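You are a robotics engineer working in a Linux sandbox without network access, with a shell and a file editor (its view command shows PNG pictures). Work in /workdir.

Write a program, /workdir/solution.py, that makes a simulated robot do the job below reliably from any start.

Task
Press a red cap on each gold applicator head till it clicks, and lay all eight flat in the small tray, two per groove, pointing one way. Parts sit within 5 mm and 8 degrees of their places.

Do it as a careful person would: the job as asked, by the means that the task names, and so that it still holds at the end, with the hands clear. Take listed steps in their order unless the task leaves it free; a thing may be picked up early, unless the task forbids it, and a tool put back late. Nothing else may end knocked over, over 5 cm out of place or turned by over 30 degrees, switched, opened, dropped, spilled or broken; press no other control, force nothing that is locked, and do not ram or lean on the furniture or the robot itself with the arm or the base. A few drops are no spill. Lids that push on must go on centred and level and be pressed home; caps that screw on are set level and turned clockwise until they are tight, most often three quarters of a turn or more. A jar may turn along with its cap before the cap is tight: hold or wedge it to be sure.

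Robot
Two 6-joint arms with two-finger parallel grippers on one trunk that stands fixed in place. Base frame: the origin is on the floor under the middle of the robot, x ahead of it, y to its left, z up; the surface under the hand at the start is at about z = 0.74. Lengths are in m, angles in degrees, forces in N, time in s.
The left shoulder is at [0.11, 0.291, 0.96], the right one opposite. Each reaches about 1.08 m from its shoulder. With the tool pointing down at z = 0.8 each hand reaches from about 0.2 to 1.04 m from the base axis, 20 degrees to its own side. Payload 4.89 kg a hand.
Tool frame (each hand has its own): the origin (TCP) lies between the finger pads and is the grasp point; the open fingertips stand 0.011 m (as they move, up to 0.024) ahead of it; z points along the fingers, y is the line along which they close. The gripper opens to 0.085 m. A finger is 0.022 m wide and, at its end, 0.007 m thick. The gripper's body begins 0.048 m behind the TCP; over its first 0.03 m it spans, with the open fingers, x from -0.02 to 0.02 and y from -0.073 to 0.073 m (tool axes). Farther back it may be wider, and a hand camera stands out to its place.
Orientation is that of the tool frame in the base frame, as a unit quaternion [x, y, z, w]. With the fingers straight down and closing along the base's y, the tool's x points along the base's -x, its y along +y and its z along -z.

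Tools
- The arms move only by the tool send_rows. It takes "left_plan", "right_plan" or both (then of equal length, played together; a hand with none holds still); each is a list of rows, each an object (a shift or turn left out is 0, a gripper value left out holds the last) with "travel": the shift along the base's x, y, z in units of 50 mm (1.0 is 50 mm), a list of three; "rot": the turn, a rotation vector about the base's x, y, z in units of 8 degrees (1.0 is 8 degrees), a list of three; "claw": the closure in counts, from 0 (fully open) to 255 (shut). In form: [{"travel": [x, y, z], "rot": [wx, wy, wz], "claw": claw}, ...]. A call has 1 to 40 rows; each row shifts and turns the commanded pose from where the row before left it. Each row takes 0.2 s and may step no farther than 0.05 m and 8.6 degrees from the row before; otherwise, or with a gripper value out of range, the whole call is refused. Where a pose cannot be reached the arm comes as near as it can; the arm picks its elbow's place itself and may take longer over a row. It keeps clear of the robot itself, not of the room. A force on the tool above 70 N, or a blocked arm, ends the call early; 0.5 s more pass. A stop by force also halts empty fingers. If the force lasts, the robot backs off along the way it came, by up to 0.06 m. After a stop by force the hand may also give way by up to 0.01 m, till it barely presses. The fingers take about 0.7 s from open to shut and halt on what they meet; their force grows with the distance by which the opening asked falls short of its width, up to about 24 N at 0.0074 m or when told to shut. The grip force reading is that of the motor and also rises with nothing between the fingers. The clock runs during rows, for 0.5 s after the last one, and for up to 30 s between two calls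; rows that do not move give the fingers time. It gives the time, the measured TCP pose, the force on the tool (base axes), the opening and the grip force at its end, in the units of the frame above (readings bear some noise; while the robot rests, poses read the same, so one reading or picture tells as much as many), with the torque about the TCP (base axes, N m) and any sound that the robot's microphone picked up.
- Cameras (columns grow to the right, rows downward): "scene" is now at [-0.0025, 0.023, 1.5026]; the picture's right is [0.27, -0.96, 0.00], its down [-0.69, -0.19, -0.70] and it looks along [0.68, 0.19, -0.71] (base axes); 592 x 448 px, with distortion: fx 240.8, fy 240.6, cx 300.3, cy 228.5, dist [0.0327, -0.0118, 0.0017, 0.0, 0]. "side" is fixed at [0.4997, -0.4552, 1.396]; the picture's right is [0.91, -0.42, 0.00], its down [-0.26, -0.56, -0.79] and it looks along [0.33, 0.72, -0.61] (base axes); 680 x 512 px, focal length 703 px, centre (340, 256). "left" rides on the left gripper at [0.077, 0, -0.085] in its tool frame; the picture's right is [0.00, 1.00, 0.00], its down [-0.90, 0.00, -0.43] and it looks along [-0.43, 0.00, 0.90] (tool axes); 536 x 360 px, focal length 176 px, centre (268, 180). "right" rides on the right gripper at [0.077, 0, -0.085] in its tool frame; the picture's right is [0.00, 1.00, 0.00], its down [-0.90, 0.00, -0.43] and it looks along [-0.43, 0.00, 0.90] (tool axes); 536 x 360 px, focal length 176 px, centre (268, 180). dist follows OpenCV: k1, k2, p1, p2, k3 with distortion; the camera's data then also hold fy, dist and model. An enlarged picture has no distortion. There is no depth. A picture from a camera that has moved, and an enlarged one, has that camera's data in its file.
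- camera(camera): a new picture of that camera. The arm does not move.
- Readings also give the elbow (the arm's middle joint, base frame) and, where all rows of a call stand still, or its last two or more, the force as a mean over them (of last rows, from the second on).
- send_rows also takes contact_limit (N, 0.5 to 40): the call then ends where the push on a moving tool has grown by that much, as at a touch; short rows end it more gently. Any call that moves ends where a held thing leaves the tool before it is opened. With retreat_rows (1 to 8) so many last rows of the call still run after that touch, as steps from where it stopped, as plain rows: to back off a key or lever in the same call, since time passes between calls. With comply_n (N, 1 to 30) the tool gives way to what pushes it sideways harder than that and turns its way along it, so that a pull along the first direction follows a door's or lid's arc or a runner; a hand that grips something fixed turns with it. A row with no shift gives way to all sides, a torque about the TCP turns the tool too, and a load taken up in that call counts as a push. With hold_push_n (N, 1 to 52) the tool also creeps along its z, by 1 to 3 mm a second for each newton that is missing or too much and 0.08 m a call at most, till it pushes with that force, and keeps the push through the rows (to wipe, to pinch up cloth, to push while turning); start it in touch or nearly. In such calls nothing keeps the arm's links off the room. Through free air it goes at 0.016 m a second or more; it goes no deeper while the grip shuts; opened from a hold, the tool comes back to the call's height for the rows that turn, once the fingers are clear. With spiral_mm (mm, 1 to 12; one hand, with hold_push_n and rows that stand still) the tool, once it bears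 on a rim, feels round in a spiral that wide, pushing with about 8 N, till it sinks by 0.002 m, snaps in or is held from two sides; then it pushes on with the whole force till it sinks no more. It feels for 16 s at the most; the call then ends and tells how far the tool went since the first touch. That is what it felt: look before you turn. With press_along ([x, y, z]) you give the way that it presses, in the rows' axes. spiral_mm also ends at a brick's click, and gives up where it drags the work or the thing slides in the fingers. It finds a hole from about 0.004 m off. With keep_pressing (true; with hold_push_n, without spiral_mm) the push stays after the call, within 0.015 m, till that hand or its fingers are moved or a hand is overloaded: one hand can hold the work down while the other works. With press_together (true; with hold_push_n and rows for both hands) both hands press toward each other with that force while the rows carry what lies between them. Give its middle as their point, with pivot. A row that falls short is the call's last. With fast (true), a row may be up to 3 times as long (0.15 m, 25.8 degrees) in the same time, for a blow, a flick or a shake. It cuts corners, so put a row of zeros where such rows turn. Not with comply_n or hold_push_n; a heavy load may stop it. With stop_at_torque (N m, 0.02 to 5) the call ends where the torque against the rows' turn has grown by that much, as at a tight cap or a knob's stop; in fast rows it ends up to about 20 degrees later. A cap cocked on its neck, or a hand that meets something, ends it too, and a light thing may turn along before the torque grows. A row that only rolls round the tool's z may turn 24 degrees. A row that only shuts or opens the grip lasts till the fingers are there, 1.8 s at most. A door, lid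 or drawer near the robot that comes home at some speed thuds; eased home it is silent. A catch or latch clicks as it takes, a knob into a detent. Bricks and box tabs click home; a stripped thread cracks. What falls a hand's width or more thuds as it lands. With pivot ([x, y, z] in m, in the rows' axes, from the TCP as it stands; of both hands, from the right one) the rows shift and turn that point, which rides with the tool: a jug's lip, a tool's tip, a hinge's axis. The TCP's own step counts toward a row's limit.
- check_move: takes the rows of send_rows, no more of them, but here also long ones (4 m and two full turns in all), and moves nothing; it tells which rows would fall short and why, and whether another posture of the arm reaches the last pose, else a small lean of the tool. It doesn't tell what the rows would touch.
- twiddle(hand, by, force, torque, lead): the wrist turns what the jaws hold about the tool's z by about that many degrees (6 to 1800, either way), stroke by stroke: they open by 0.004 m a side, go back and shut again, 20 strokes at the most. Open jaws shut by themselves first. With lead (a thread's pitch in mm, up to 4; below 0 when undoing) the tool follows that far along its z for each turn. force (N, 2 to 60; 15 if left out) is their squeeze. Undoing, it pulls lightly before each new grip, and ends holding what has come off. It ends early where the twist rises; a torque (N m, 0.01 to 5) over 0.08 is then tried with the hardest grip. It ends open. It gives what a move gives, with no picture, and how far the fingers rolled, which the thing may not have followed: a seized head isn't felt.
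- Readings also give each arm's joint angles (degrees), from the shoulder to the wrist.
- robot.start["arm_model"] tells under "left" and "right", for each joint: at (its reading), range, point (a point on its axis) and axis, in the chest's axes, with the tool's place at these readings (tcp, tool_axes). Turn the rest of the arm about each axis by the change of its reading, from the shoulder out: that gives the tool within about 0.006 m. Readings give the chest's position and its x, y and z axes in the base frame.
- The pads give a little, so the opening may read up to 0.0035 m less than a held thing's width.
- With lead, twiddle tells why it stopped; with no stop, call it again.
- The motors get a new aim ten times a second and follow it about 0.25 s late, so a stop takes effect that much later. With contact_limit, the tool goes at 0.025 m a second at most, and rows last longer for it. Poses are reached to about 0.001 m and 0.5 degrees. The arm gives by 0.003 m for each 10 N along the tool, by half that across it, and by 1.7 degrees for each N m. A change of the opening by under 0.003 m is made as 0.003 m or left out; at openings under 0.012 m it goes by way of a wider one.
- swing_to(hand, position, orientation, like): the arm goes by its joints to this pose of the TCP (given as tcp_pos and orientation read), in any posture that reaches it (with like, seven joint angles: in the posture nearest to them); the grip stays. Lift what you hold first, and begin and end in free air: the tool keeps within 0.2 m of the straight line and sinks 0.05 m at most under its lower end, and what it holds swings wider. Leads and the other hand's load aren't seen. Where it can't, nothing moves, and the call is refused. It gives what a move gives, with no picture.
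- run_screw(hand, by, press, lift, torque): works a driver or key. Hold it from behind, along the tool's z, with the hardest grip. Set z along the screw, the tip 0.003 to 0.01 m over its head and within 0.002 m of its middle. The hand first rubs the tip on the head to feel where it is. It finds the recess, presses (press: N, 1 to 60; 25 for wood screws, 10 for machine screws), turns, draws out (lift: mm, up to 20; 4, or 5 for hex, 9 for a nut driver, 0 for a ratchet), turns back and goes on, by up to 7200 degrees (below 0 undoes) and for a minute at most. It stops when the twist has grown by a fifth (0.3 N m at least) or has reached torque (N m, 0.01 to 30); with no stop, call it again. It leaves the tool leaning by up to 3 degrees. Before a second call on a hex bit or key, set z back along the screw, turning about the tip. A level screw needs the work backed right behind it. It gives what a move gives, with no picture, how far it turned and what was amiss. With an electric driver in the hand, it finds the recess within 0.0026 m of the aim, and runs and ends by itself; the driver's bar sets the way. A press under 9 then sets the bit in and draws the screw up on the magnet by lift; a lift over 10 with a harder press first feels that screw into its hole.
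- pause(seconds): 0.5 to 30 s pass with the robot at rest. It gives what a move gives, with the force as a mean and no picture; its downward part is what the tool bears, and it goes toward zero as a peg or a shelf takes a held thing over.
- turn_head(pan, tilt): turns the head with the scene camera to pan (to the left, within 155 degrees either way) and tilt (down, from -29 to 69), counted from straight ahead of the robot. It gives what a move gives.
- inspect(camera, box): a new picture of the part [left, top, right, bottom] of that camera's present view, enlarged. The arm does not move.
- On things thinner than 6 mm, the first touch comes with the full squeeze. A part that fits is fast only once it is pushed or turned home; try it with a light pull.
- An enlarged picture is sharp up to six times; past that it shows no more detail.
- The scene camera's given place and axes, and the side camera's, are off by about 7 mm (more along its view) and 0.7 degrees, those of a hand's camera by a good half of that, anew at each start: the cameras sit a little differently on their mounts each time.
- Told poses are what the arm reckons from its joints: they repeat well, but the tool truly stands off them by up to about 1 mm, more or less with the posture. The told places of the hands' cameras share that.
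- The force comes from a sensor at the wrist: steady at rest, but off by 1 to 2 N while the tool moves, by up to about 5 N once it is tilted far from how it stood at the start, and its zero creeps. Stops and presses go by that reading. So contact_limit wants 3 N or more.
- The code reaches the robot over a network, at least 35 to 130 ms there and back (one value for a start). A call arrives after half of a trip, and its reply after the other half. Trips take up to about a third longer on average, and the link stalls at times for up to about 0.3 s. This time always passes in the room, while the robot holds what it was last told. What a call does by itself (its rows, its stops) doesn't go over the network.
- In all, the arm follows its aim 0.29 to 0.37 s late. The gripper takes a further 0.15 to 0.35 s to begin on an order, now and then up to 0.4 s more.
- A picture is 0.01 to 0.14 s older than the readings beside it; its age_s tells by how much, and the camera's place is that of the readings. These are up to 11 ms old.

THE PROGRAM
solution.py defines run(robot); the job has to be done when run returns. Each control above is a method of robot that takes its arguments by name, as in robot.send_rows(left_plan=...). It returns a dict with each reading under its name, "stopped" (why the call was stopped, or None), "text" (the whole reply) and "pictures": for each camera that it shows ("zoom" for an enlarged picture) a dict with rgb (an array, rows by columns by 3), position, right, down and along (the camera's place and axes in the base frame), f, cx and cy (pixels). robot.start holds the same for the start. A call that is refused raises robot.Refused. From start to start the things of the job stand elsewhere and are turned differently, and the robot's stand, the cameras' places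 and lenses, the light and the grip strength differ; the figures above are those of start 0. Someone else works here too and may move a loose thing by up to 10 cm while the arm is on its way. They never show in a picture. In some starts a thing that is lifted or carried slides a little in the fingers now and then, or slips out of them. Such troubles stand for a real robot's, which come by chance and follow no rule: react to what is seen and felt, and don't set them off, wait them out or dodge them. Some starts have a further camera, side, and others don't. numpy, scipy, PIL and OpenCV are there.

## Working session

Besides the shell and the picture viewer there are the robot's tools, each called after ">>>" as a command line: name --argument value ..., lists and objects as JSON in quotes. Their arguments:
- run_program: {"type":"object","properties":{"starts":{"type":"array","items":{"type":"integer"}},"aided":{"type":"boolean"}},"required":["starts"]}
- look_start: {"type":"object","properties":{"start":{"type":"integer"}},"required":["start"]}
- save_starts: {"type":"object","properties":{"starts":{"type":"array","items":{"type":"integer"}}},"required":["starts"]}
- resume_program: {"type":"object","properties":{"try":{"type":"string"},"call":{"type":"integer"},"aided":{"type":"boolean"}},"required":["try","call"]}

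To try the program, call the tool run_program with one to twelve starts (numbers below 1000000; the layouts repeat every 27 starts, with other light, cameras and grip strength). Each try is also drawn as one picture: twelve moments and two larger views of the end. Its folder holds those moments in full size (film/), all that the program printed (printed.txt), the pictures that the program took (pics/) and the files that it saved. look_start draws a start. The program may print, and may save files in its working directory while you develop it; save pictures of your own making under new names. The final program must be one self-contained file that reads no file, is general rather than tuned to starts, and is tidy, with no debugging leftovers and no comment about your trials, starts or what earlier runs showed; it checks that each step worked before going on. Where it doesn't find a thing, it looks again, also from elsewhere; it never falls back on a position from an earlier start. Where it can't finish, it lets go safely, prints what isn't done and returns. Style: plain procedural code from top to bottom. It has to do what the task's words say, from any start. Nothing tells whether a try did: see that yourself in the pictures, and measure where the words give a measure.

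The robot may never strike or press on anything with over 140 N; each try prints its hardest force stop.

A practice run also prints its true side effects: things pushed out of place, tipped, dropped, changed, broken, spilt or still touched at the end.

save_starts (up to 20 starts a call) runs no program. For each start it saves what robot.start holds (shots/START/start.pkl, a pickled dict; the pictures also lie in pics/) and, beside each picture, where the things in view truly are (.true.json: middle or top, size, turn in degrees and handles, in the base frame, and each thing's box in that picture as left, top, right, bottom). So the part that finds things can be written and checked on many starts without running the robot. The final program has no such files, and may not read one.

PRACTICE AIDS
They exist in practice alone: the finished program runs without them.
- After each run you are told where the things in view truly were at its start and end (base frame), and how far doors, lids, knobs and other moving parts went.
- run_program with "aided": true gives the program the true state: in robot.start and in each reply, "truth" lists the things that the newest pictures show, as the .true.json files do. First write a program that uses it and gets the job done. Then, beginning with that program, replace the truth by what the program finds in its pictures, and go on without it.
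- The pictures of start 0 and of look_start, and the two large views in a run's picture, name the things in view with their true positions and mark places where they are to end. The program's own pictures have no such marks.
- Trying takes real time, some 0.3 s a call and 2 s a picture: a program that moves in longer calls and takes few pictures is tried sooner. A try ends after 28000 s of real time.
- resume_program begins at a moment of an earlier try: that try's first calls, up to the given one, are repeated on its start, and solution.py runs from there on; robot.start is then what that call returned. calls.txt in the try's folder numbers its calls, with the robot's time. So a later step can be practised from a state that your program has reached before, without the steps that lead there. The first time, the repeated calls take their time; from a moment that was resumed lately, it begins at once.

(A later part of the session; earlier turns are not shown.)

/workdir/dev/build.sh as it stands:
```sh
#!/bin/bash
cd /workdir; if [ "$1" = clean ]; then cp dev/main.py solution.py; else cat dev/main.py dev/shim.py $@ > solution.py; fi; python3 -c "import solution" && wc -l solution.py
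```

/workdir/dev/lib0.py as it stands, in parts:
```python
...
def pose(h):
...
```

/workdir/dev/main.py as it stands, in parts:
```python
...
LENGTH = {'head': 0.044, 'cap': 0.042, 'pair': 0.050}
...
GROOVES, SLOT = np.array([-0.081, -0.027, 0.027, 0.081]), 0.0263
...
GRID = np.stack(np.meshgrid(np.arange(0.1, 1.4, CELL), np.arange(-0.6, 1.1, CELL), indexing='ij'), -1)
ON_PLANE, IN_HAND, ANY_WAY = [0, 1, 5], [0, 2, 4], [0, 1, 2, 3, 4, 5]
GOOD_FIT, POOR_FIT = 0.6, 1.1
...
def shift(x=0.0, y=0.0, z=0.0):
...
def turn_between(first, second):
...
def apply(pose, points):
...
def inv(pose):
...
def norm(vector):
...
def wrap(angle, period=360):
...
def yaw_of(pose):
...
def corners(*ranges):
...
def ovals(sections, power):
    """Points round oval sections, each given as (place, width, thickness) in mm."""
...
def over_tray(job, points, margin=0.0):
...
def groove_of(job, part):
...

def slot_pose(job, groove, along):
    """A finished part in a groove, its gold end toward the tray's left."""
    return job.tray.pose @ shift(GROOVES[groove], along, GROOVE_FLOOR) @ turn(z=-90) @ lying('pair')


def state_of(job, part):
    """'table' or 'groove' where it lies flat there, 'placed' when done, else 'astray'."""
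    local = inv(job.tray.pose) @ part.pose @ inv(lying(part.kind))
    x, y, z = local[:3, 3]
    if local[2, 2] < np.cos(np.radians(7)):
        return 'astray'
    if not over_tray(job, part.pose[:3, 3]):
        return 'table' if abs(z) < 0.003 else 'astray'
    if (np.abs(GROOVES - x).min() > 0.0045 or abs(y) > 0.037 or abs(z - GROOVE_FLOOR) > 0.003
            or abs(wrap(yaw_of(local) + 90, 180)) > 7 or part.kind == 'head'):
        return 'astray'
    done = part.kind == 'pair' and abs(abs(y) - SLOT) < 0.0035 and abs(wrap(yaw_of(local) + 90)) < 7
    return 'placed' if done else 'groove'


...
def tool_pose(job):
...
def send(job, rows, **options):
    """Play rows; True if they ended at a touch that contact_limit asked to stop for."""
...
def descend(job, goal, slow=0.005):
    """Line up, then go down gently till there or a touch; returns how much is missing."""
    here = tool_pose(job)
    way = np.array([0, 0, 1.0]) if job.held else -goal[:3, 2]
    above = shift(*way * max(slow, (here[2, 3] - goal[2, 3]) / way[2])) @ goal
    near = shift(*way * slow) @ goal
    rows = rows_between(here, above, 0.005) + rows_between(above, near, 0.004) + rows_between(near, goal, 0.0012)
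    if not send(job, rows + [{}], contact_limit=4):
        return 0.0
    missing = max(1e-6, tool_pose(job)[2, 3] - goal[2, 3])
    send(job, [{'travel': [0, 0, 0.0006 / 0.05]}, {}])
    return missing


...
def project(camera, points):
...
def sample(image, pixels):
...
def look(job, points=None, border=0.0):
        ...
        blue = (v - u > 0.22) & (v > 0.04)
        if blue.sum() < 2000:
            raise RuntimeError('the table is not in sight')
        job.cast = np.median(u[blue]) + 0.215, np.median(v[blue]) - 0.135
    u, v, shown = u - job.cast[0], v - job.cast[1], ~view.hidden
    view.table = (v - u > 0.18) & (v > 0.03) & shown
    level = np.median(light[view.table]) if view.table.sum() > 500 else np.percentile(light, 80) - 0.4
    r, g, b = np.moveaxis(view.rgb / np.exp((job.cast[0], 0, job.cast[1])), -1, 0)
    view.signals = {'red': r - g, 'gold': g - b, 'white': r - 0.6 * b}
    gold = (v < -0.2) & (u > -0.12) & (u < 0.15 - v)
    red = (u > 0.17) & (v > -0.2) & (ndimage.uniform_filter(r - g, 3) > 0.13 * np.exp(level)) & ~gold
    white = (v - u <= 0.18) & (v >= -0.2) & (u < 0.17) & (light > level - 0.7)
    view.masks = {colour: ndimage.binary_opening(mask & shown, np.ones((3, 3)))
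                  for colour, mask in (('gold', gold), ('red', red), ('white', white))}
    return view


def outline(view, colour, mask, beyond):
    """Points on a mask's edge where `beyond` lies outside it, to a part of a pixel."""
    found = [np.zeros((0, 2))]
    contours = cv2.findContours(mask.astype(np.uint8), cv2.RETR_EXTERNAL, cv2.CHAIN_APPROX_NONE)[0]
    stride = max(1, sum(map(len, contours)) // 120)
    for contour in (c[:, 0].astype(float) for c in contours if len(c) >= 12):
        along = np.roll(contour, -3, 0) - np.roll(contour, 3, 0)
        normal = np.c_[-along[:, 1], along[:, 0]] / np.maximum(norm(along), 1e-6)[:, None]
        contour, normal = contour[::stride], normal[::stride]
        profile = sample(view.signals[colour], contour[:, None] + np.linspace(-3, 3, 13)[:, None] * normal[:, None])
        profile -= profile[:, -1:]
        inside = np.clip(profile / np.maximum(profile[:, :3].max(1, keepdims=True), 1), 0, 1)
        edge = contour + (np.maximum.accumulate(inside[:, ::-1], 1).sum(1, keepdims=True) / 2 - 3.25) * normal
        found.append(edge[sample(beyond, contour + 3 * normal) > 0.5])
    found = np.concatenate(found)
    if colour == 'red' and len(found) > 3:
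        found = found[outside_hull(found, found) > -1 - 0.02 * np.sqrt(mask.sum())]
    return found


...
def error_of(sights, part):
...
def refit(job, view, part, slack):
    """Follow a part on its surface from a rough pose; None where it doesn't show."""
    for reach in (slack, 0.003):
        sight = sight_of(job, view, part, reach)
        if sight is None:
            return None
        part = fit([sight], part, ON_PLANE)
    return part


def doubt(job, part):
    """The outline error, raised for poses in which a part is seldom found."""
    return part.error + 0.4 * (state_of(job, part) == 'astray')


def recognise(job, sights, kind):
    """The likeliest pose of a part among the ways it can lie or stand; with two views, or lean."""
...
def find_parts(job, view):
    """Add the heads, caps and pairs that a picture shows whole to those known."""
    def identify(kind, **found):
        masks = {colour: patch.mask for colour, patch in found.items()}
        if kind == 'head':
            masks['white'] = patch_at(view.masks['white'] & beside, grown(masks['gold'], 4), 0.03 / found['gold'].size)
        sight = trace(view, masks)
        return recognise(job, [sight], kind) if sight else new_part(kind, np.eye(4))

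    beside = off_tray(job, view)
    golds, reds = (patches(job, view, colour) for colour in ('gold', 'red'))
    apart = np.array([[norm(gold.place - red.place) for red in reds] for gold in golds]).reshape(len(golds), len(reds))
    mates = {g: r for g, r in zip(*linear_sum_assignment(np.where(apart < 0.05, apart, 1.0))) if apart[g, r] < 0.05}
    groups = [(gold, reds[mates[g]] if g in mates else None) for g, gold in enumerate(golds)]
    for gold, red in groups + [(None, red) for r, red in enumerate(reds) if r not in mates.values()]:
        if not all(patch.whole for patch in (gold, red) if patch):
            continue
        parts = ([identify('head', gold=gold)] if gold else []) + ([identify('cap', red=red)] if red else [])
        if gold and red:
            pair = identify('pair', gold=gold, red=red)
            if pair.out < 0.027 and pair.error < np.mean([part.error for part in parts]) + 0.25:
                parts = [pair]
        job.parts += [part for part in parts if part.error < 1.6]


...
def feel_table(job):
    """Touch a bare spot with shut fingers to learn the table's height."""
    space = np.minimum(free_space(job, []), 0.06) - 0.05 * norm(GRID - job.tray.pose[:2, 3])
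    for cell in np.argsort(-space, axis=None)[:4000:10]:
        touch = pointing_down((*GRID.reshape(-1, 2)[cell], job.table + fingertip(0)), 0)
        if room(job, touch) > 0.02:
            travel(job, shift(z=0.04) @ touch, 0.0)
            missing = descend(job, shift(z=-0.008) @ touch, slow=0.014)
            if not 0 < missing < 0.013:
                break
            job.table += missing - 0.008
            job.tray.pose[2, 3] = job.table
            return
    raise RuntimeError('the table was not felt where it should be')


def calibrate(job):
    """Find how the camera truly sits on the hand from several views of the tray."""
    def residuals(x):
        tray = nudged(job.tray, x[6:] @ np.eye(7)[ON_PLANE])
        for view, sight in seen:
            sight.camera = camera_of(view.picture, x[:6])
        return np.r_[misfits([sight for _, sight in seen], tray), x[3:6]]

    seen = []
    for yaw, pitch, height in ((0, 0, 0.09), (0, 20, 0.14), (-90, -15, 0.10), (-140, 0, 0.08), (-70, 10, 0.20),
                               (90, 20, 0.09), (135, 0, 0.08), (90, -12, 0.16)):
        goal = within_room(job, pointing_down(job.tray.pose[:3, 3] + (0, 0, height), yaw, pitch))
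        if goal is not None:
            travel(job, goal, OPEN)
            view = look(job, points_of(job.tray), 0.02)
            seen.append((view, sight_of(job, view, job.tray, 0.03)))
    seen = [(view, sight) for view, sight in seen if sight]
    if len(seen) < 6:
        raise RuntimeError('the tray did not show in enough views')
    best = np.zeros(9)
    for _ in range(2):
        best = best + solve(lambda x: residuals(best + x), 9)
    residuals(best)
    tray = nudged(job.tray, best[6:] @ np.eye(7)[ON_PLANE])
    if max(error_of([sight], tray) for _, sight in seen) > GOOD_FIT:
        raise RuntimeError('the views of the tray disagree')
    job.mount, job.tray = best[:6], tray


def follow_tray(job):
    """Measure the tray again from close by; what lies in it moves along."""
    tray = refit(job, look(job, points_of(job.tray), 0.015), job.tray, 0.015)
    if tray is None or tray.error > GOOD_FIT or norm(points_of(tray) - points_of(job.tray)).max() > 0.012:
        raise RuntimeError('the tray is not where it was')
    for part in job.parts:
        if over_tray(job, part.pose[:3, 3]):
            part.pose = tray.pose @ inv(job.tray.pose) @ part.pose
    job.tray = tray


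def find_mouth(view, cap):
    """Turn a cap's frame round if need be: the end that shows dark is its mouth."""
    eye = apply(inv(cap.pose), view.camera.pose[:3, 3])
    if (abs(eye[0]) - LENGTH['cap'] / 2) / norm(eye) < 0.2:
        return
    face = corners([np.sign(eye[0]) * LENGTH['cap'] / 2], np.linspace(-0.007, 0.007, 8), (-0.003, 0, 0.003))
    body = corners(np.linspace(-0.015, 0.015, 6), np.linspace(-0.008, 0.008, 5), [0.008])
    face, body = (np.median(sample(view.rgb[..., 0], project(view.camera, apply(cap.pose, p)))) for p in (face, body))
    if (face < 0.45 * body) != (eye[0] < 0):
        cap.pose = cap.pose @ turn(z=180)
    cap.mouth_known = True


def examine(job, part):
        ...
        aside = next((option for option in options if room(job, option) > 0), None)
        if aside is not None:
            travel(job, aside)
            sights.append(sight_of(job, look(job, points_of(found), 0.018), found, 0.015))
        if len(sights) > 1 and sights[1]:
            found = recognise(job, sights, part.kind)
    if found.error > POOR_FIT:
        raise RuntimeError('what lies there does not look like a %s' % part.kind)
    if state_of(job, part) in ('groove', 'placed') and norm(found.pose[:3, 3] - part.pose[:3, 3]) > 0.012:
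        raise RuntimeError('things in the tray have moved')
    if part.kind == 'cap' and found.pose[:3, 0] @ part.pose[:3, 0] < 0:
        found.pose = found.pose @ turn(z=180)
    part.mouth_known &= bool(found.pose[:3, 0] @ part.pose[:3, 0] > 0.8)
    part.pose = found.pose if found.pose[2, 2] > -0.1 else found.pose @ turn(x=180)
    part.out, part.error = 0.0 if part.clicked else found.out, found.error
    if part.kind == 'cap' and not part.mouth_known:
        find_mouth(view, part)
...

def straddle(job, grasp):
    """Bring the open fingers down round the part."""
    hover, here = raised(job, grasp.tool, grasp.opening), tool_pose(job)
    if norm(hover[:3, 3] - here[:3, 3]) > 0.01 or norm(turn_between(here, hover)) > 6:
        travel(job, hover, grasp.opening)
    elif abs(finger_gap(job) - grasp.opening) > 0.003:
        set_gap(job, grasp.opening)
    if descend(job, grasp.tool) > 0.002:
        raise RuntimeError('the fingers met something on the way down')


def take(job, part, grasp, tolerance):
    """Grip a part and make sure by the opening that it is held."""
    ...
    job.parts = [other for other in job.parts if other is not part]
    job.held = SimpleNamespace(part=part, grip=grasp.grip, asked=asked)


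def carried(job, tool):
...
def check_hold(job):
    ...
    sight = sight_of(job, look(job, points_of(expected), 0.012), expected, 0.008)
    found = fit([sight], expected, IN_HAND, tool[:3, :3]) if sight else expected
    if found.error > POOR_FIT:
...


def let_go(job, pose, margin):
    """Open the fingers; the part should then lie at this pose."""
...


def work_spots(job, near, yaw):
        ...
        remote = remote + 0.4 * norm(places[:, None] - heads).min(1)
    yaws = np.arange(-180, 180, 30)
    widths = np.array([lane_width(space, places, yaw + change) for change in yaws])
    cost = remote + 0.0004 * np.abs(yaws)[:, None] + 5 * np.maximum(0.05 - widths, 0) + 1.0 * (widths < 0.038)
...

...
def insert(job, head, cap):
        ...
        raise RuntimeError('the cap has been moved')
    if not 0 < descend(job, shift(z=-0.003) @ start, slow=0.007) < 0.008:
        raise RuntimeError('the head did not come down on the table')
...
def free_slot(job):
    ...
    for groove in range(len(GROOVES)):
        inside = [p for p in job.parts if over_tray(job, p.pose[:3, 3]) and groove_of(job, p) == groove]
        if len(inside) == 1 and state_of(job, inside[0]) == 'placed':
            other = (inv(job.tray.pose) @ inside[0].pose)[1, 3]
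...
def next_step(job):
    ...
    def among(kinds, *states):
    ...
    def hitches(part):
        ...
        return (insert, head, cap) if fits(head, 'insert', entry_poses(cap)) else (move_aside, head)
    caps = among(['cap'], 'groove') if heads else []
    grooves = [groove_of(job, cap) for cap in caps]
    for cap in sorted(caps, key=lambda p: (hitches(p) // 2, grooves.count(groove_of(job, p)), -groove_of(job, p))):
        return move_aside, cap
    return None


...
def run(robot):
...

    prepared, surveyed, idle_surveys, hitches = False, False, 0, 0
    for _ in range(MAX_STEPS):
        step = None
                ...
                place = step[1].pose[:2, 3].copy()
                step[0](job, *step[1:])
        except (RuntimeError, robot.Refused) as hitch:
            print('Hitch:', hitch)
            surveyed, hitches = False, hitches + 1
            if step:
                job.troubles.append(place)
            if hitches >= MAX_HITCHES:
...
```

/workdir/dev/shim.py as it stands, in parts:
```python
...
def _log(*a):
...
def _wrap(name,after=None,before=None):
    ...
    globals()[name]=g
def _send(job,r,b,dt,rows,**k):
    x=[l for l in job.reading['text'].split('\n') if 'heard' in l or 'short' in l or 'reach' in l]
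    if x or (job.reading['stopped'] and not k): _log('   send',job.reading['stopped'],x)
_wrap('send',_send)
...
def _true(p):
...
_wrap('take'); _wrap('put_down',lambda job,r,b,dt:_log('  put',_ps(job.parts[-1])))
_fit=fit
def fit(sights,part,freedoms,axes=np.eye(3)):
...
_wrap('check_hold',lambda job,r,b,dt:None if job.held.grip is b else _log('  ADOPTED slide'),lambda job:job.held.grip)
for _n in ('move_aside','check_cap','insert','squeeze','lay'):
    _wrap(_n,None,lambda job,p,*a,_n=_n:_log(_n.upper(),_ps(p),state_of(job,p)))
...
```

View /workdir/a.png

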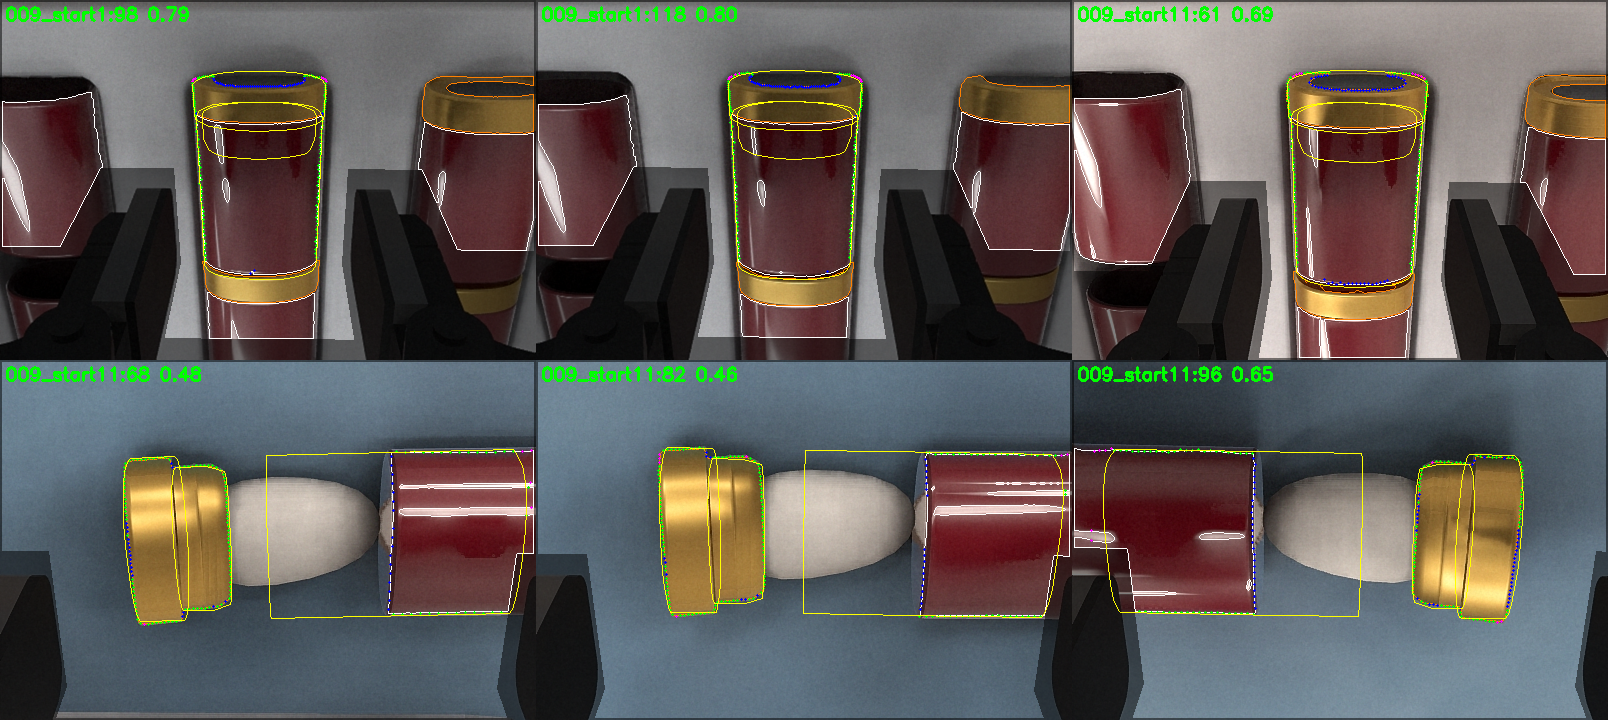

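```bash
cd /workdir/dev; python3 - <<'E'
s=open('main.py').read()
def rep(a,b):
    global s
    assert s.count(a)==1,(s.count(a),a)
    s=s.replace(a,b)
rep("'white': r - 0.6 * b}","'white': r - 0.5 * b}")
rep("    if colour == 'red' and len(found) > 3:\n","    if len(found) > 3:\n")
rep("ON_PLANE, IN_HAND, ANY_WAY = [0, 1, 5], [0, 2, 4], [0, 1, 2, 3, 4, 5]","ON_PLANE, IN_HAND, ANY_WAY = [0, 1, 5], [0, 1, 2, 4, 5], [0, 1, 2, 3, 4, 5]")
rep('''    if not send(job, rows + [{}], contact_limit=4):
        return 0.0
    missing = max(1e-6, tool_pose(job)[2, 3] - goal[2, 3])
    send(job, [{'travel': [0, 0, 0.0006 / 0.05]}, {}])
    return missing
''','''    touched = send(job, rows + [{}], contact_limit=4)
    missing = tool_pose(job)[2, 3] - goal[2, 3]
    if touched or missing > 0.0015:
        send(job, [{'travel': [0, 0, 0.0006 / 0.05]}, {}])
    return missing
''')
rep("if not 0 < missing < 0.013:","if not 0.002 < missing < 0.013:")
rep("if not 0 < descend(job, shift(z=-0.003) @ start, slow=0.007) < 0.008:","if not 0.0015 < descend(job, shift(z=-0.0045) @ start, slow=0.0085) < 0.0095:")
rep("if max(error_of([sight], tray) for _, sight in seen) > GOOD_FIT:","if np.mean([error_of([sight], tray) for _, sight in seen]) > GOOD_FIT:")
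rep("if tray is None or tray.error > GOOD_FIT or","if tray is None or tray.error > POOR_FIT or")
rep('''    face = corners([np.sign(eye[0]) * LENGTH['cap'] / 2], np.linspace(-0.007, 0.007, 8), (-0.003, 0, 0.003))
    body = corners(np.linspace(-0.015, 0.015, 6), np.linspace(-0.008, 0.008, 5), [0.008])
    face, body = (np.median(sample(view.rgb[..., 0], project(view.camera, apply(cap.pose, p)))) for p in (face, body))
    if (face < 0.45 * body) != (eye[0] < 0):
''','''    face = apply(cap.pose, ovals([(np.sign(eye[0]) * 21, width, width / 2) for width in (12, 16, 20, 23)], 2.4))
    blue = cv2.GaussianBlur(view.rgb[..., 2], (0, 0), 1)
    dark, bright = np.percentile(sample(blue, project(view.camera, face)), (18, 85))
    if (dark ** 2 < 0.19 * bright * np.median(blue[view.table])) != (eye[0] < 0):
''')
rep('''"""Turn a cap's frame round if need be: the end that shows dark is its mouth."""''','''"""Turn a cap's frame round if need be: its mouth shows dark and uneven, its closed end smooth."""''')
rep('''    if (abs(eye[0]) - LENGTH['cap'] / 2) / norm(eye) < 0.2:
''','''    if (abs(eye[0]) - LENGTH['cap'] / 2) / norm(eye) < 0.2 or not view.table.any():
''')
rep('''    if state_of(job, part) in ('groove', 'placed') and norm(''','''    if found.out > 0.026:
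        raise RuntimeError('a head is not in its cap')
    if state_of(job, part) in ('groove', 'placed') and norm(''')
rep("if pair.out < 0.027 and","if pair.out < 0.024 and")
rep('''    done = part.kind == 'pair' and abs(abs(y) - SLOT) < 0.0035 and abs(wrap(yaw_of(local) + 90)) < 7
    return 'placed' if done else 'groove'
''','''    if part.kind == 'cap' or part.out > 0.004 or abs(wrap(yaw_of(local) + 90)) > 7:
        return 'groove'
    # The first part in a groove also has to leave room for the second.
    tolerance = 0.005 if len(in_groove(job, groove_of(job, part))) > 1 else 0.0035
    return 'placed' if abs(abs(y) - SLOT) < tolerance else 'groove'
''')
rep('''def slot_pose(job, groove, along):''','''def in_groove(job, groove):
    return [part for part in job.parts if over_tray(job, part.pose[:3, 3]) and groove_of(job, part) == groove]


def slot_pose(job, groove, along):''')
rep('''        inside = [p for p in job.parts if over_tray(job, p.pose[:3, 3]) and groove_of(job, p) == groove]
''','''        inside = in_groove(job, groove)
''')
rep('''    caps = among(['cap'], 'groove') if heads else []
    grooves = [groove_of(job, cap) for cap in caps]
    for cap in sorted(caps, key=lambda p: (hitches(p) // 2, grooves.count(groove_of(job, p)), -groove_of(job, p))):
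        return move_aside, cap
    return None
''','''    caps = among(['cap'], 'groove') if heads else []
    caps.sort(key=lambda p: (hitches(p) // 2, len(in_groove(job, groove_of(job, p))), -groove_of(job, p)))
    return (move_aside, caps[0]) if caps else None
''')
rep('''    straddle(job, grasp)
    asked = grasp.width - 0.0055
''','''    straddle(job, grasp)
    off = (inv(tool_pose(job)) @ grasp.tool)[:3, 3]
    asked = grasp.width - 0.0055
''')
rep("job.held = SimpleNamespace(part=part, grip=grasp.grip, asked=asked)","job.held = SimpleNamespace(part=part, grip=shift(off[0], 0, off[2]) @ grasp.grip, asked=asked)")
a=s.index("    found = fit([sight], expected, IN_HAND"); b=s.index("def let_go")
s=s[:a]+'''    if sight is None:
        raise RuntimeError('the part does not show between the fingers')
    found = fit([sight], expected, ON_PLANE, expected.pose[:3, :3])
    tipped = fit([sight], found, IN_HAND, expected.pose[:3, :3])
    if tipped.error < found.error - 0.3:
        found = tipped
    if found.error > POOR_FIT:
        raise RuntimeError('the part does not sit in the fingers as it did')
    job.held.grip = inv(tool) @ found.pose


'''+s[b:]
rep('''    yaws = np.arange(-180, 180, 30)
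''','''    for place in job.troubles:
        remote = remote + 0.1 * (norm(places - place) < 0.04)
    # After each hitch things are laid another way round, so that it does not repeat itself.
    yaw, yaws = yaw + 50 * len(job.troubles), np.arange(-180, 180, 30)
''')
rep('''    prepared, surveyed, idle_surveys, hitches = False, False, 0, 0
''','''    prepared, surveyed, idle_surveys, shuffles, hitches = False, False, 0, 0, 0
''')
rep('''                step[0](job, *step[1:])
''','''                step[0](job, *step[1:])
                shuffles = shuffles + 1 if step[0] is move_aside else 0
                if shuffles > 2:
                    shuffles = 0
                    raise RuntimeError('moving things aside has not helped')
''')
open('main.py','w').write(s)

s=open('shim.py').read()
a=s.index("_fit=fit"); b=s.index("for _n in ('move_aside'")
s=s[:a]+'''def _hold(job,r,b,dt):
    d=inv(b)@job.held.grip; e=carried(job,tool_pose(job))
    _log('  hold',e.kind,'slide',d[:3,3]*1000,'turn',turn_between(np.eye(4),d),'errs',_ERRS[-2:],_true(e))
_ERRS=[]; _fit=fit
def fit(*a,**k):
    r=_fit(*a,**k); _ERRS.append(round(float(r.error),2)); return r
_wrap('check_hold',_hold,lambda job:job.held.grip)
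'''+s[b:]
open('shim.py','w').write(s)
E
python3 t8.py 009_start1 009_start5 009_start11; python3 t7.py 009_start1 | head -18
```

```text
== 009_start1 [ 2.14  3.19 -1.23 -0.02 -0.39 -0.33] tray[796.89 129.17 739.72] yaw 0.0 up 1.00 out 0.0 err inf [0.17 0.27 0.31 0.26 0.31 0.42 0.34 0.2 ] [95, 92, 128, 84, 124, 52, 85, 124]
  cap-groove    7 mean [-1.44  0.25  0.1   0.24] sd [0.24 0.23 0.12 0.03] maxerr 0.29
  cap-table    15 mean [-0.41  0.77  0.09  0.13] sd [0.23 0.47 0.25 0.03] maxerr 0.20
  head-table    9 mean [-1.11  0.67 -0.06  0.12] sd [0.64 0.5  0.3  0.02] maxerr 0.15
  pair-table   18 mean [-0.74  0.75 -0.13  0.14] sd [0.51 0.29 0.51 0.04] maxerr 0.23
  tray         10 mean [-0.98  0.7   0.19  0.23] sd [0.24 0.35 0.16 0.07] maxerr 0.36
  pair-placed   9 mean [-0.67  0.9   0.31  0.17] sd [0.41 0.63 0.27 0.08] maxerr 0.34
== 009_start5 [ 3.29 -0.94 -8.67 -0.41  0.13 -0.05] tray[746.09 180.24 740.12] yaw 0.1 up 1.00 out 0.0 err inf [0.19 0.25 0.28 0.25 0.26 0.39 0.21 0.22] [99, 89, 125, 80, 123, 51, 89, 132]
  cap-groove    7 mean [-0.79 -0.27 -0.17  0.26] sd [0.24 0.31 0.47 0.06] maxerr 0.40
  cap-table    14 mean [-0.24 -0.28 -0.12  0.13] sd [0.37 0.29 0.29 0.02] maxerr 0.17
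  head-table   10 mean [-0.38 -0.21 -0.05  0.12] sd [0.48 0.46 0.2  0.02] maxerr 0.18
  pair-table   14 mean [-0.4  -0.25 -0.06  0.16] sd [0.4  0.38 0.54 0.05] maxerr 0.24
  tray          8 mean [-0.09 -0.05 -0.15  0.2 ] sd [0.4  0.35 0.44 0.07] maxerr 0.31
  pair-placed   7 mean [-0.26 -0.23  0.08  0.18] sd [0.17 0.93 0.46 0.09] maxerr 0.30
== 009_start11 [-1.49  1.65  4.51 -0.05 -0.09 -0.26] tray[445.43 180.19 740.22] yaw 0.2 up 1.00 out 0.0 err inf [0.29 0.22 0.23 0.19 0.21 0.27 0.2  0.14] [75, 92, 125, 72, 126, 67, 87, 130]
  cap-groove    5 mean [-0.26 -0.62 -0.36  0.34] sd [0.33 0.18 0.09 0.06] maxerr 0.46
  cap-table    16 mean [ 0.3  -0.27 -0.41  0.15] sd [0.29 0.4  0.25 0.02] maxerr 0.20
  head-table    7 mean [ 0.25 -0.22 -0.37  0.1 ] sd [0.26 0.28 0.24 0.01] maxerr 0.12
  pair-table    8 mean [ 0.15 -0.14 -0.15  0.14] sd [0.28 0.37 0.3  0.02] maxerr 0.18
  tray          4 mean [ 0.85  0.02 -0.39  0.2 ] sd [0.09 0.3  0.03 0.07] maxerr 0.31
  pair-placed   5 mean [ 0.49  0.2  -0.54  0.16] sd [0.2  0.38 0.35 0.08] maxerr 0.29
start1  24 head +1 was 1.39 plane [ 2.5  0.5  1.2] 0.12 free [ 2.8  0.5  0.6  0.5  1.2] 0.07 true [ 2.5 -0.3  0.6] 0
start1  30 pair +1 was 0.76 plane [ 1.3  0.2 -0.1] 0.13 free [ 2.9  0.1 -0.1 -3.8 -0.2] 0.09 true [ 0.1 -0.0  0.4] 0
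start1  34 head +1 was 0.27 plane [-0.3 -0.3  1.0] 0.17 free [-0.1 -0.3  0.3  1.6  1.0] 0.13 true [-1.0 -0.4  0.6] 1
start1  63 pair +1 was 0.28 plane [-0.4  0.0 -0.2] 0.20 free [ 0.0  0.0  0.7 -3.3 -0.2] 0.12 true [-0.3 -0.6  1.2] 0
start1  68 head +1 was 1.19 plane [ 0.5  1.6  1.5] 0.24 free [ 1.3  1.6  1.5  0.3  1.4] 0.10 true [ 1.7  0.7  1.3] 0
start1  82 head +1 was 0.71 plane [ 0.3  1.0 -0.1] 0.16 free [ 0.8  1.0  0.9  0.3 -0.2] 0.08 true [ 1.7  0.1  0.5] 0
start1  88 pair +1 was 1.87 plane [ 3.7  0.5 -0.4] 0.11 free [ 3.5  0.5  0.6 -4.3 -0.3] 0.07 true [ 2.4 -0.2 -0.7] -1
start1  92 head +1 was 0.51 plane [ 0.2 -0.6  0.1] 0.30 free [ 1.1 -0.7  2.0  0.2  0.2] 0.08 true [ 0.7 -0.2  2.1] -1
start1  97 pair -1 was 0.32 plane [-0.0  0.5 -0.5] 0.09 free [ 0.2  0.5 -0.1  0.6 -0.5] 0.09 true [-1.2 -0.6  1.3] 0
start1 103 head -1 was 0.35 plane [ 0.3  1.0  2.7] 0.08 free [-0.1  1.0  0.8 -1.4  2.7] 0.06 true [-0.6  0.3  0.5] 1
start1 108 pair -1 was 0.74 plane [-1.1  0.5  0.0] 0.12 free [-0.3  0.4 -1.1  0.1 -0.1] 0.09 true [-1.3 -0.7 -0.0] 0
start1 112 head +1 was 0.39 plane [ 0.7  0.1 -0.9] 0.11 free [ 0.8  0.1  0.2  0.9 -0.9] 0.10 true [-0.3 -0.8  0.9] 0
start1 117 pair -1 was 0.26 plane [ 0.2  0.2 -0.3] 0.09 free [-0.3  0.2  0.8 -1.1 -0.2] 0.19 true [-0.8 -0.2  1.5] 0
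start1 123 head +1 was 0.67 plane [ 1.6  0.4  0.1] 0.27 free [ 3.1  0.4  1.6 -0.2 -0.1] 0.07 true [ 3.7 -0.1  1.1] -1
start1 129 pair +1 was 0.95 plane [ 1.5  0.4 -0.4] 0.22 free [ 3.1  0.3  0.8 -4.0 -0.5] 0.11 true [ -1.4  53.2 -31.6] 0
start1 133 head +1 was 0.42 plane [-0.7  0.3 -0.1] 0.09 free [-0.6  0.3  0.2  0.8 -0.1] 0.07 true [-1.3  0.4  0.5] 0
start1 138 pair +1 was 0.26 plane [ 0.3  0.1  0.3] 0.18 free [ 0.6  0.1  0.7 -3.9  0.2] 0.11 true [-0.2 -0.8  0.7] 0
```

```bash
cd /workdir/dev; python3 - <<'E'
s=open('main.py').read()
def rep(a,b):
    global s
    assert s.count(a)==1,(s.count(a),a)
    s=s.replace(a,b)
rep("ON_PLANE, IN_HAND, ANY_WAY = [0, 1, 5], [0, 1, 2, 4, 5], [0, 1, 2, 3, 4, 5]","ON_PLANE, SLIDING, TIPPING, ANY_WAY = [0, 1, 5], [0, 1], [0, 1, 2, 4], [0, 1, 2, 3, 4, 5]")
rep("fit([sight], expected, ON_PLANE, expected.pose[:3, :3])","fit([sight], expected, SLIDING, expected.pose[:3, :3])")
rep("fit([sight], found, IN_HAND,","fit([sight], found, TIPPING,")
open('main.py','w').write(s)
s=open('shim.py').read()
rep("def _send(job,r,b,dt,rows,**k):\n","def _send(job,r,b,dt,rows,**k):\n    if job.reading['t']>1700: raise ValueError('too long')\n")
open('shim.py','w').write(s)
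E
./build.sh
```

```text
1315 solution.py
```

>>> run_program --starts '[11,19,26,2,7,22]' --aided true

```text
start 11: the program ran to its end; ended at 703 s after 352 calls; force stops 0; side effects: none; picture: runs/010_start11/film.png
truly, at the start (base frame, m): small grooved tray middle [0.446, 0.18, 0.747], turned -90.0 degrees; gold applicator head middle [0.399, 0.375, 0.747], turned -110.0 degrees; gold applicator head middle [0.283, 0.298, 0.747], turned 42.0 degrees; gold applicator head middle [0.293, 0.067, 0.747], turned -26.0 degrees; gold applicator head middle [0.283, 0.175, 0.747], turned -26.0 degrees; gold applicator head middle [0.631, 0.208, 0.747], turned 17.0 degrees; gold applicator head middle [0.616, 0.34, 0.747], turned -32.0 degrees; gold applicator head middle [0.409, 0.3, 0.747], turned -159.0 degrees; gold applicator head middle [0.403, 0.051, 0.747], turned -57.0 degrees; red cap middle [0.527, 0.207, 0.752], turned 0.0 degrees; red cap middle [0.527, 0.153, 0.752], turned 0.0 degrees; red cap middle [0.473, 0.208, 0.752], turned 0.0 degrees; red cap middle [0.473, 0.15, 0.752], turned 0.0 degrees; red cap middle [0.419, 0.209, 0.752], turned 0.0 degrees; red cap middle [0.419, 0.152, 0.752], turned 0.0 degrees; red cap middle [0.365, 0.207, 0.752], turned 0.0 degrees
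truly, at the end (base frame, m): small grooved tray middle [0.446, 0.181, 0.747], turned -90.0 degrees; gold applicator head middle [0.419, 0.209, 0.752], turned 0.0 degrees; gold applicator head middle [0.364, 0.157, 0.753], turned 0.0 degrees; gold applicator head middle [0.473, 0.156, 0.752], turned 0.0 degrees; gold applicator head middle [0.419, 0.157, 0.752], turned 0.0 degrees; gold applicator head middle [0.365, 0.209, 0.752], turned 0.0 degrees; gold applicator head middle [0.527, 0.211, 0.752], turned 0.0 degrees; gold applicator head middle [0.473, 0.211, 0.752], turned 0.0 degrees; gold applicator head middle [0.527, 0.158, 0.752], turned 0.0 degrees; red cap middle [0.527, 0.204, 0.752], turned 0.0 degrees; red cap middle [0.527, 0.15, 0.752], turned 0.0 degrees; red cap middle [0.473, 0.204, 0.752], turned 0.0 degrees; red cap middle [0.473, 0.149, 0.752], turned 0.0 degrees; red cap middle [0.419, 0.202, 0.752], turned 0.0 degrees; red cap middle [0.419, 0.15, 0.752], turned 0.0 degrees; red cap middle [0.365, 0.202, 0.752], turned 0.0 degrees
All eight heads are capped and lie in the tray.

start 19: the program ran to its end; ended at 724 s after 348 calls; force stops 0; side effects: none; picture: runs/010_start19/film.png
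truly, at the start (base frame, m): small grooved tray middle [0.755, 0.106, 0.747], turned -93.0 degrees; gold applicator head middle [0.861, 0.433, 0.747], turned 62.0 degrees; gold applicator head middle [0.769, -0.009, 0.747], turned -79.0 degrees; gold applicator head middle [0.947, 0.204, 0.747], turned -152.0 degrees; gold applicator head middle [0.781, -0.135, 0.747], turned -161.0 degrees; gold applicator head middle [0.82, 0.248, 0.747], turned -27.0 degrees; gold applicator head middle [0.679, 0.263, 0.747], turned 141.0 degrees; gold applicator head middle [0.937, 0.303, 0.747], turned 109.0 degrees; gold applicator head middle [0.866, -0.074, 0.747], turned -61.0 degrees; red cap middle [0.837, 0.129, 0.752], turned -3.0 degrees; red cap middle [0.835, 0.075, 0.752], turned -3.0 degrees; red cap middle [0.784, 0.132, 0.752], turned -3.0 degrees; red cap middle [0.781, 0.074, 0.752], turned -3.0 degrees; red cap middle [0.73, 0.135, 0.752], turned -3.0 degrees; red cap middle [0.727, 0.079, 0.752], turned -3.0 degrees; red cap middle [0.676, 0.136, 0.752], turned -3.0 degrees
truly, at the end (base frame, m): small grooved tray middle [0.755, 0.11, 0.747], turned -93.0 degrees; gold applicator head middle [0.676, 0.144, 0.752], turned -3.0 degrees; gold applicator head middle [0.781, 0.085, 0.752], turned -3.0 degrees; gold applicator head middle [0.73, 0.141, 0.752], turned -3.0 degrees; gold applicator head middle [0.727, 0.087, 0.752], turned -3.0 degrees; gold applicator head middle [0.838, 0.135, 0.752], turned -3.0 degrees; gold applicator head middle [0.835, 0.082, 0.752], turned -3.0 degrees; gold applicator head middle [0.784, 0.138, 0.752], turned -3.0 degrees; gold applicator head middle [0.673, 0.09, 0.752], turned -3.0 degrees; red cap middle [0.837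, 0.128, 0.752], turned -3.0 degrees; red cap middle [0.835, 0.075, 0.752], turned -3.0 degrees; red cap middle [0.783, 0.131, 0.752], turned -3.0 degrees; red cap middle [0.781, 0.078, 0.752], turned -3.0 degrees; red cap middle [0.73, 0.134, 0.752], turned -3.0 degrees; red cap middle [0.727, 0.08, 0.752], turned -3.0 degrees; red cap middle [0.676, 0.137, 0.752], turned -3.0 degrees
All eight heads are capped and lie in the tray.

start 26: the program ran to its end; ended at 778 s after 355 calls; force stops 0; side effects: none; picture: runs/010_start26/film.png
truly, at the start (base frame, m): small grooved tray middle [0.81, 0.122, 0.747], turned -81.0 degrees; gold applicator head middle [0.693, 0.258, 0.747], turned -175.0 degrees; gold applicator head middle [0.655, 0.028, 0.747], turned 28.0 degrees; gold applicator head middle [0.809, 0.351, 0.747], turned -174.0 degrees; gold applicator head middle [0.743, -0.049, 0.747], turned -82.0 degrees; gold applicator head middle [0.753, 0.457, 0.747], turned 113.0 degrees; gold applicator head middle [0.879, -0.009, 0.747], turned 165.0 degrees; gold applicator head middle [0.931, 0.327, 0.747], turned -173.0 degrees; gold applicator head middle [0.891, -0.089, 0.747], turned 57.0 degrees; red cap middle [0.886, 0.162, 0.752], turned 9.0 degrees; red cap middle [0.894, 0.108, 0.752], turned 9.0 degrees; red cap middle [0.832, 0.154, 0.752], turned 9.0 degrees; red cap middle [0.841, 0.097, 0.752], turned 9.0 degrees; red cap middle [0.779, 0.146, 0.752], turned 9.0 degrees; red cap middle [0.787, 0.091, 0.752], turned 9.0 degrees; red cap middle [0.726, 0.136, 0.752], turned 9.0 degrees
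truly, at the end (base frame, m): small grooved tray middle [0.81, 0.122, 0.747], turned -82.0 degrees; gold applicator head middle [0.84, 0.104, 0.752], turned 8.0 degrees; gold applicator head middle [0.779, 0.146, 0.752], turned 8.0 degrees; gold applicator head middle [0.894, 0.111, 0.752], turned 8.0 degrees; gold applicator head middle [0.787, 0.094, 0.752], turned 9.0 degrees; gold applicator head middle [0.832, 0.156, 0.752], turned 9.0 degrees; gold applicator head middle [0.733, 0.087, 0.752], turned 8.0 degrees; gold applicator head middle [0.886, 0.163, 0.752], turned 8.0 degrees; gold applicator head middle [0.725, 0.14, 0.752], turned 8.0 degrees; red cap middle [0.887, 0.156, 0.752], turned 8.0 degrees; red cap middle [0.895, 0.104, 0.752], turned 8.0 degrees; red cap middle [0.833, 0.149, 0.752], turned 9.0 degrees; red cap middle [0.841, 0.097, 0.752], turned 8.0 degrees; red cap middle [0.78, 0.139, 0.752], turned 8.0 degrees; red cap middle [0.788, 0.087, 0.752], turned 8.0 degrees; red cap middle [0.726, 0.133, 0.752], turned 8.0 degrees
All eight heads are capped and lie in the tray.

start 2: the program ran to its end; ended at 714 s after 347 calls; force stops 0; side effects: none; picture: runs/010_start2/film.png
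truly, at the start (base frame, m): small grooved tray middle [0.45, 0.165, 0.747], turned -89.0 degrees; gold applicator head middle [0.59, 0.291, 0.747], turned 20.0 degrees; gold applicator head middle [0.611, 0.166, 0.747], turned -61.0 degrees; gold applicator head middle [0.568, 0.368, 0.747], turned 13.0 degrees; gold applicator head middle [0.317, -0.064, 0.747], turned 76.0 degrees; gold applicator head middle [0.321, 0.05, 0.747], turned 110.0 degrees; gold applicator head middle [0.346, 0.326, 0.747], turned -132.0 degrees; gold applicator head middle [0.457, 0.365, 0.747], turned 40.0 degrees; gold applicator head middle [0.572, -0.064, 0.747], turned -101.0 degrees; red cap middle [0.53, 0.195, 0.752], turned 1.0 degrees; red cap middle [0.532, 0.14, 0.752], turned 1.0 degrees; red cap middle [0.476, 0.193, 0.752], turned 1.0 degrees; red cap middle [0.478, 0.136, 0.752], turned 1.0 degrees; red cap middle [0.422, 0.193, 0.752], turned 1.0 degrees; red cap middle [0.424, 0.137, 0.752], turned 1.0 degrees; red cap middle [0.368, 0.19, 0.752], turned 1.0 degrees
truly, at the end (base frame, m): small grooved tray middle [0.45, 0.165, 0.747], turned -89.0 degrees; gold applicator head middle [0.368, 0.193, 0.752], turned 1.0 degrees; gold applicator head middle [0.37, 0.14, 0.752], turned 1.0 degrees; gold applicator head middle [0.476, 0.196, 0.752], turned 1.0 degrees; gold applicator head middle [0.424, 0.14, 0.752], turned 1.0 degrees; gold applicator head middle [0.478, 0.142, 0.752], turned 1.0 degrees; gold applicator head middle [0.422, 0.194, 0.752], turned 1.0 degrees; gold applicator head middle [0.53, 0.197, 0.752], turned 1.0 degrees; gold applicator head middle [0.531, 0.144, 0.752], turned 1.0 degrees; red cap middle [0.53, 0.19, 0.752], turned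 1.0 degrees; red cap middle [0.532, 0.137, 0.752], turned 1.0 degrees; red cap middle [0.476, 0.189, 0.752], turned 1.0 degrees; red cap middle [0.478, 0.135, 0.752], turned 1.0 degrees; red cap middle [0.422, 0.187, 0.752], turned 1.0 degrees; red cap middle [0.424, 0.133, 0.752], turned 1.0 degrees; red cap middle [0.368, 0.186, 0.752], turned 1.0 degrees
All eight heads are capped and lie in the tray.

start 7: the program ran to its end; ended at 733 s after 353 calls; force stops 0; side effects: none; picture: runs/010_start7/film.png
truly, at the start (base frame, m): small grooved tray middle [0.802, 0.133, 0.747], turned -102.0 degrees; gold applicator head middle [0.728, 0.319, 0.747], turned -20.0 degrees; gold applicator head middle [0.825, -0.064, 0.747], turned -65.0 degrees; gold applicator head middle [0.659, 0.408, 0.747], turned -163.0 degrees; gold applicator head middle [0.981, 0.223, 0.747], turned 36.0 degrees; gold applicator head middle [0.925, 0.309, 0.747], turned -49.0 degrees; gold applicator head middle [0.971, 0.121, 0.747], turned 162.0 degrees; gold applicator head middle [0.815, 0.279, 0.747], turned 30.0 degrees; gold applicator head middle [0.763, 0.0, 0.747], turned 87.0 degrees; red cap middle [0.887, 0.143, 0.752], turned -12.0 degrees; red cap middle [0.876, 0.09, 0.752], turned -12.0 degrees; red cap middle [0.834, 0.154, 0.752], turned -12.0 degrees; red cap middle [0.822, 0.098, 0.752], turned -12.0 degrees; red cap middle [0.782, 0.167, 0.752], turned -12.0 degrees; red cap middle [0.77, 0.112, 0.752], turned -12.0 degrees; red cap middle [0.728, 0.176, 0.752], turned -12.0 degrees
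truly, at the end (base frame, m): small grooved tray middle [0.801, 0.13, 0.747], turned -102.0 degrees; gold applicator head middle [0.77, 0.114, 0.752], turned -12.0 degrees; gold applicator head middle [0.823, 0.102, 0.752], turned -12.0 degrees; gold applicator head middle [0.717, 0.125, 0.753], turned -12.0 degrees; gold applicator head middle [0.781, 0.165, 0.752], turned -12.0 degrees; gold applicator head middle [0.834, 0.154, 0.752], turned -12.0 degrees; gold applicator head middle [0.728, 0.176, 0.752], turned -12.0 degrees; gold applicator head middle [0.887, 0.142, 0.752], turned -12.0 degrees; gold applicator head middle [0.876, 0.09, 0.752], turned -12.0 degrees; red cap middle [0.885, 0.135, 0.752], turned -12.0 degrees; red cap middle [0.874, 0.083, 0.752], turned -12.0 degrees; red cap middle [0.833, 0.147, 0.752], turned -12.0 degrees; red cap middle [0.821, 0.095, 0.752], turned -12.0 degrees; red cap middle [0.78, 0.158, 0.752], turned -12.0 degrees; red cap middle [0.769, 0.107, 0.752], turned -12.0 degrees; red cap middle [0.727, 0.169, 0.752], turned -12.0 degrees
All eight heads are capped and lie in the tray.

start 22: the program ran to its end; ended at 764 s after 345 calls; force stops 0; side effects: none; picture: runs/010_start22/film.png
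truly, at the start (base frame, m): small grooved tray middle [0.446, 0.18, 0.747], turned -90.0 degrees; gold applicator head middle [0.428, 0.311, 0.747], turned 160.0 degrees; gold applicator head middle [0.62, 0.182, 0.747], turned -126.0 degrees; gold applicator head middle [0.525, 0.442, 0.747], turned 7.0 degrees; gold applicator head middle [0.452, 0.048, 0.747], turned 50.0 degrees; gold applicator head middle [0.304, 0.073, 0.747], turned -72.0 degrees; gold applicator head middle [0.597, 0.326, 0.747], turned 51.0 degrees; gold applicator head middle [0.422, 0.434, 0.747], turned -7.0 degrees; gold applicator head middle [0.455, -0.13, 0.747], turned 13.0 degrees; red cap middle [0.527, 0.207, 0.752], turned 0.0 degrees; red cap middle [0.527, 0.153, 0.752], turned 0.0 degrees; red cap middle [0.473, 0.208, 0.752], turned 0.0 degrees; red cap middle [0.473, 0.15, 0.752], turned 0.0 degrees; red cap middle [0.419, 0.209, 0.752], turned 0.0 degrees; red cap middle [0.419, 0.152, 0.752], turned 0.0 degrees; red cap middle [0.365, 0.207, 0.752], turned 0.0 degrees
truly, at the end (base frame, m): small grooved tray middle [0.446, 0.183, 0.747], turned -90.0 degrees; gold applicator head middle [0.527, 0.212, 0.752], turned 0.0 degrees; gold applicator head middle [0.365, 0.158, 0.752], turned 0.0 degrees; gold applicator head middle [0.365, 0.211, 0.752], turned 0.0 degrees; gold applicator head middle [0.527, 0.159, 0.752], turned 0.0 degrees; gold applicator head middle [0.473, 0.159, 0.752], turned 0.0 degrees; gold applicator head middle [0.473, 0.213, 0.752], turned 0.0 degrees; gold applicator head middle [0.419, 0.213, 0.752], turned 0.0 degrees; gold applicator head middle [0.419, 0.159, 0.752], turned 0.0 degrees; red cap middle [0.527, 0.205, 0.752],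 turned 0.0 degrees; red cap middle [0.527, 0.151, 0.752], turned 0.0 degrees; red cap middle [0.473, 0.206, 0.752], turned 0.0 degrees; red cap middle [0.473, 0.152, 0.752], turned 0.0 degrees; red cap middle [0.419, 0.206, 0.752], turned 0.0 degrees; red cap middle [0.419, 0.152, 0.752], turned 0.0 degrees; red cap middle [0.365, 0.204, 0.752], turned 0.0 degrees
All eight heads are capped and lie in the tray.
```

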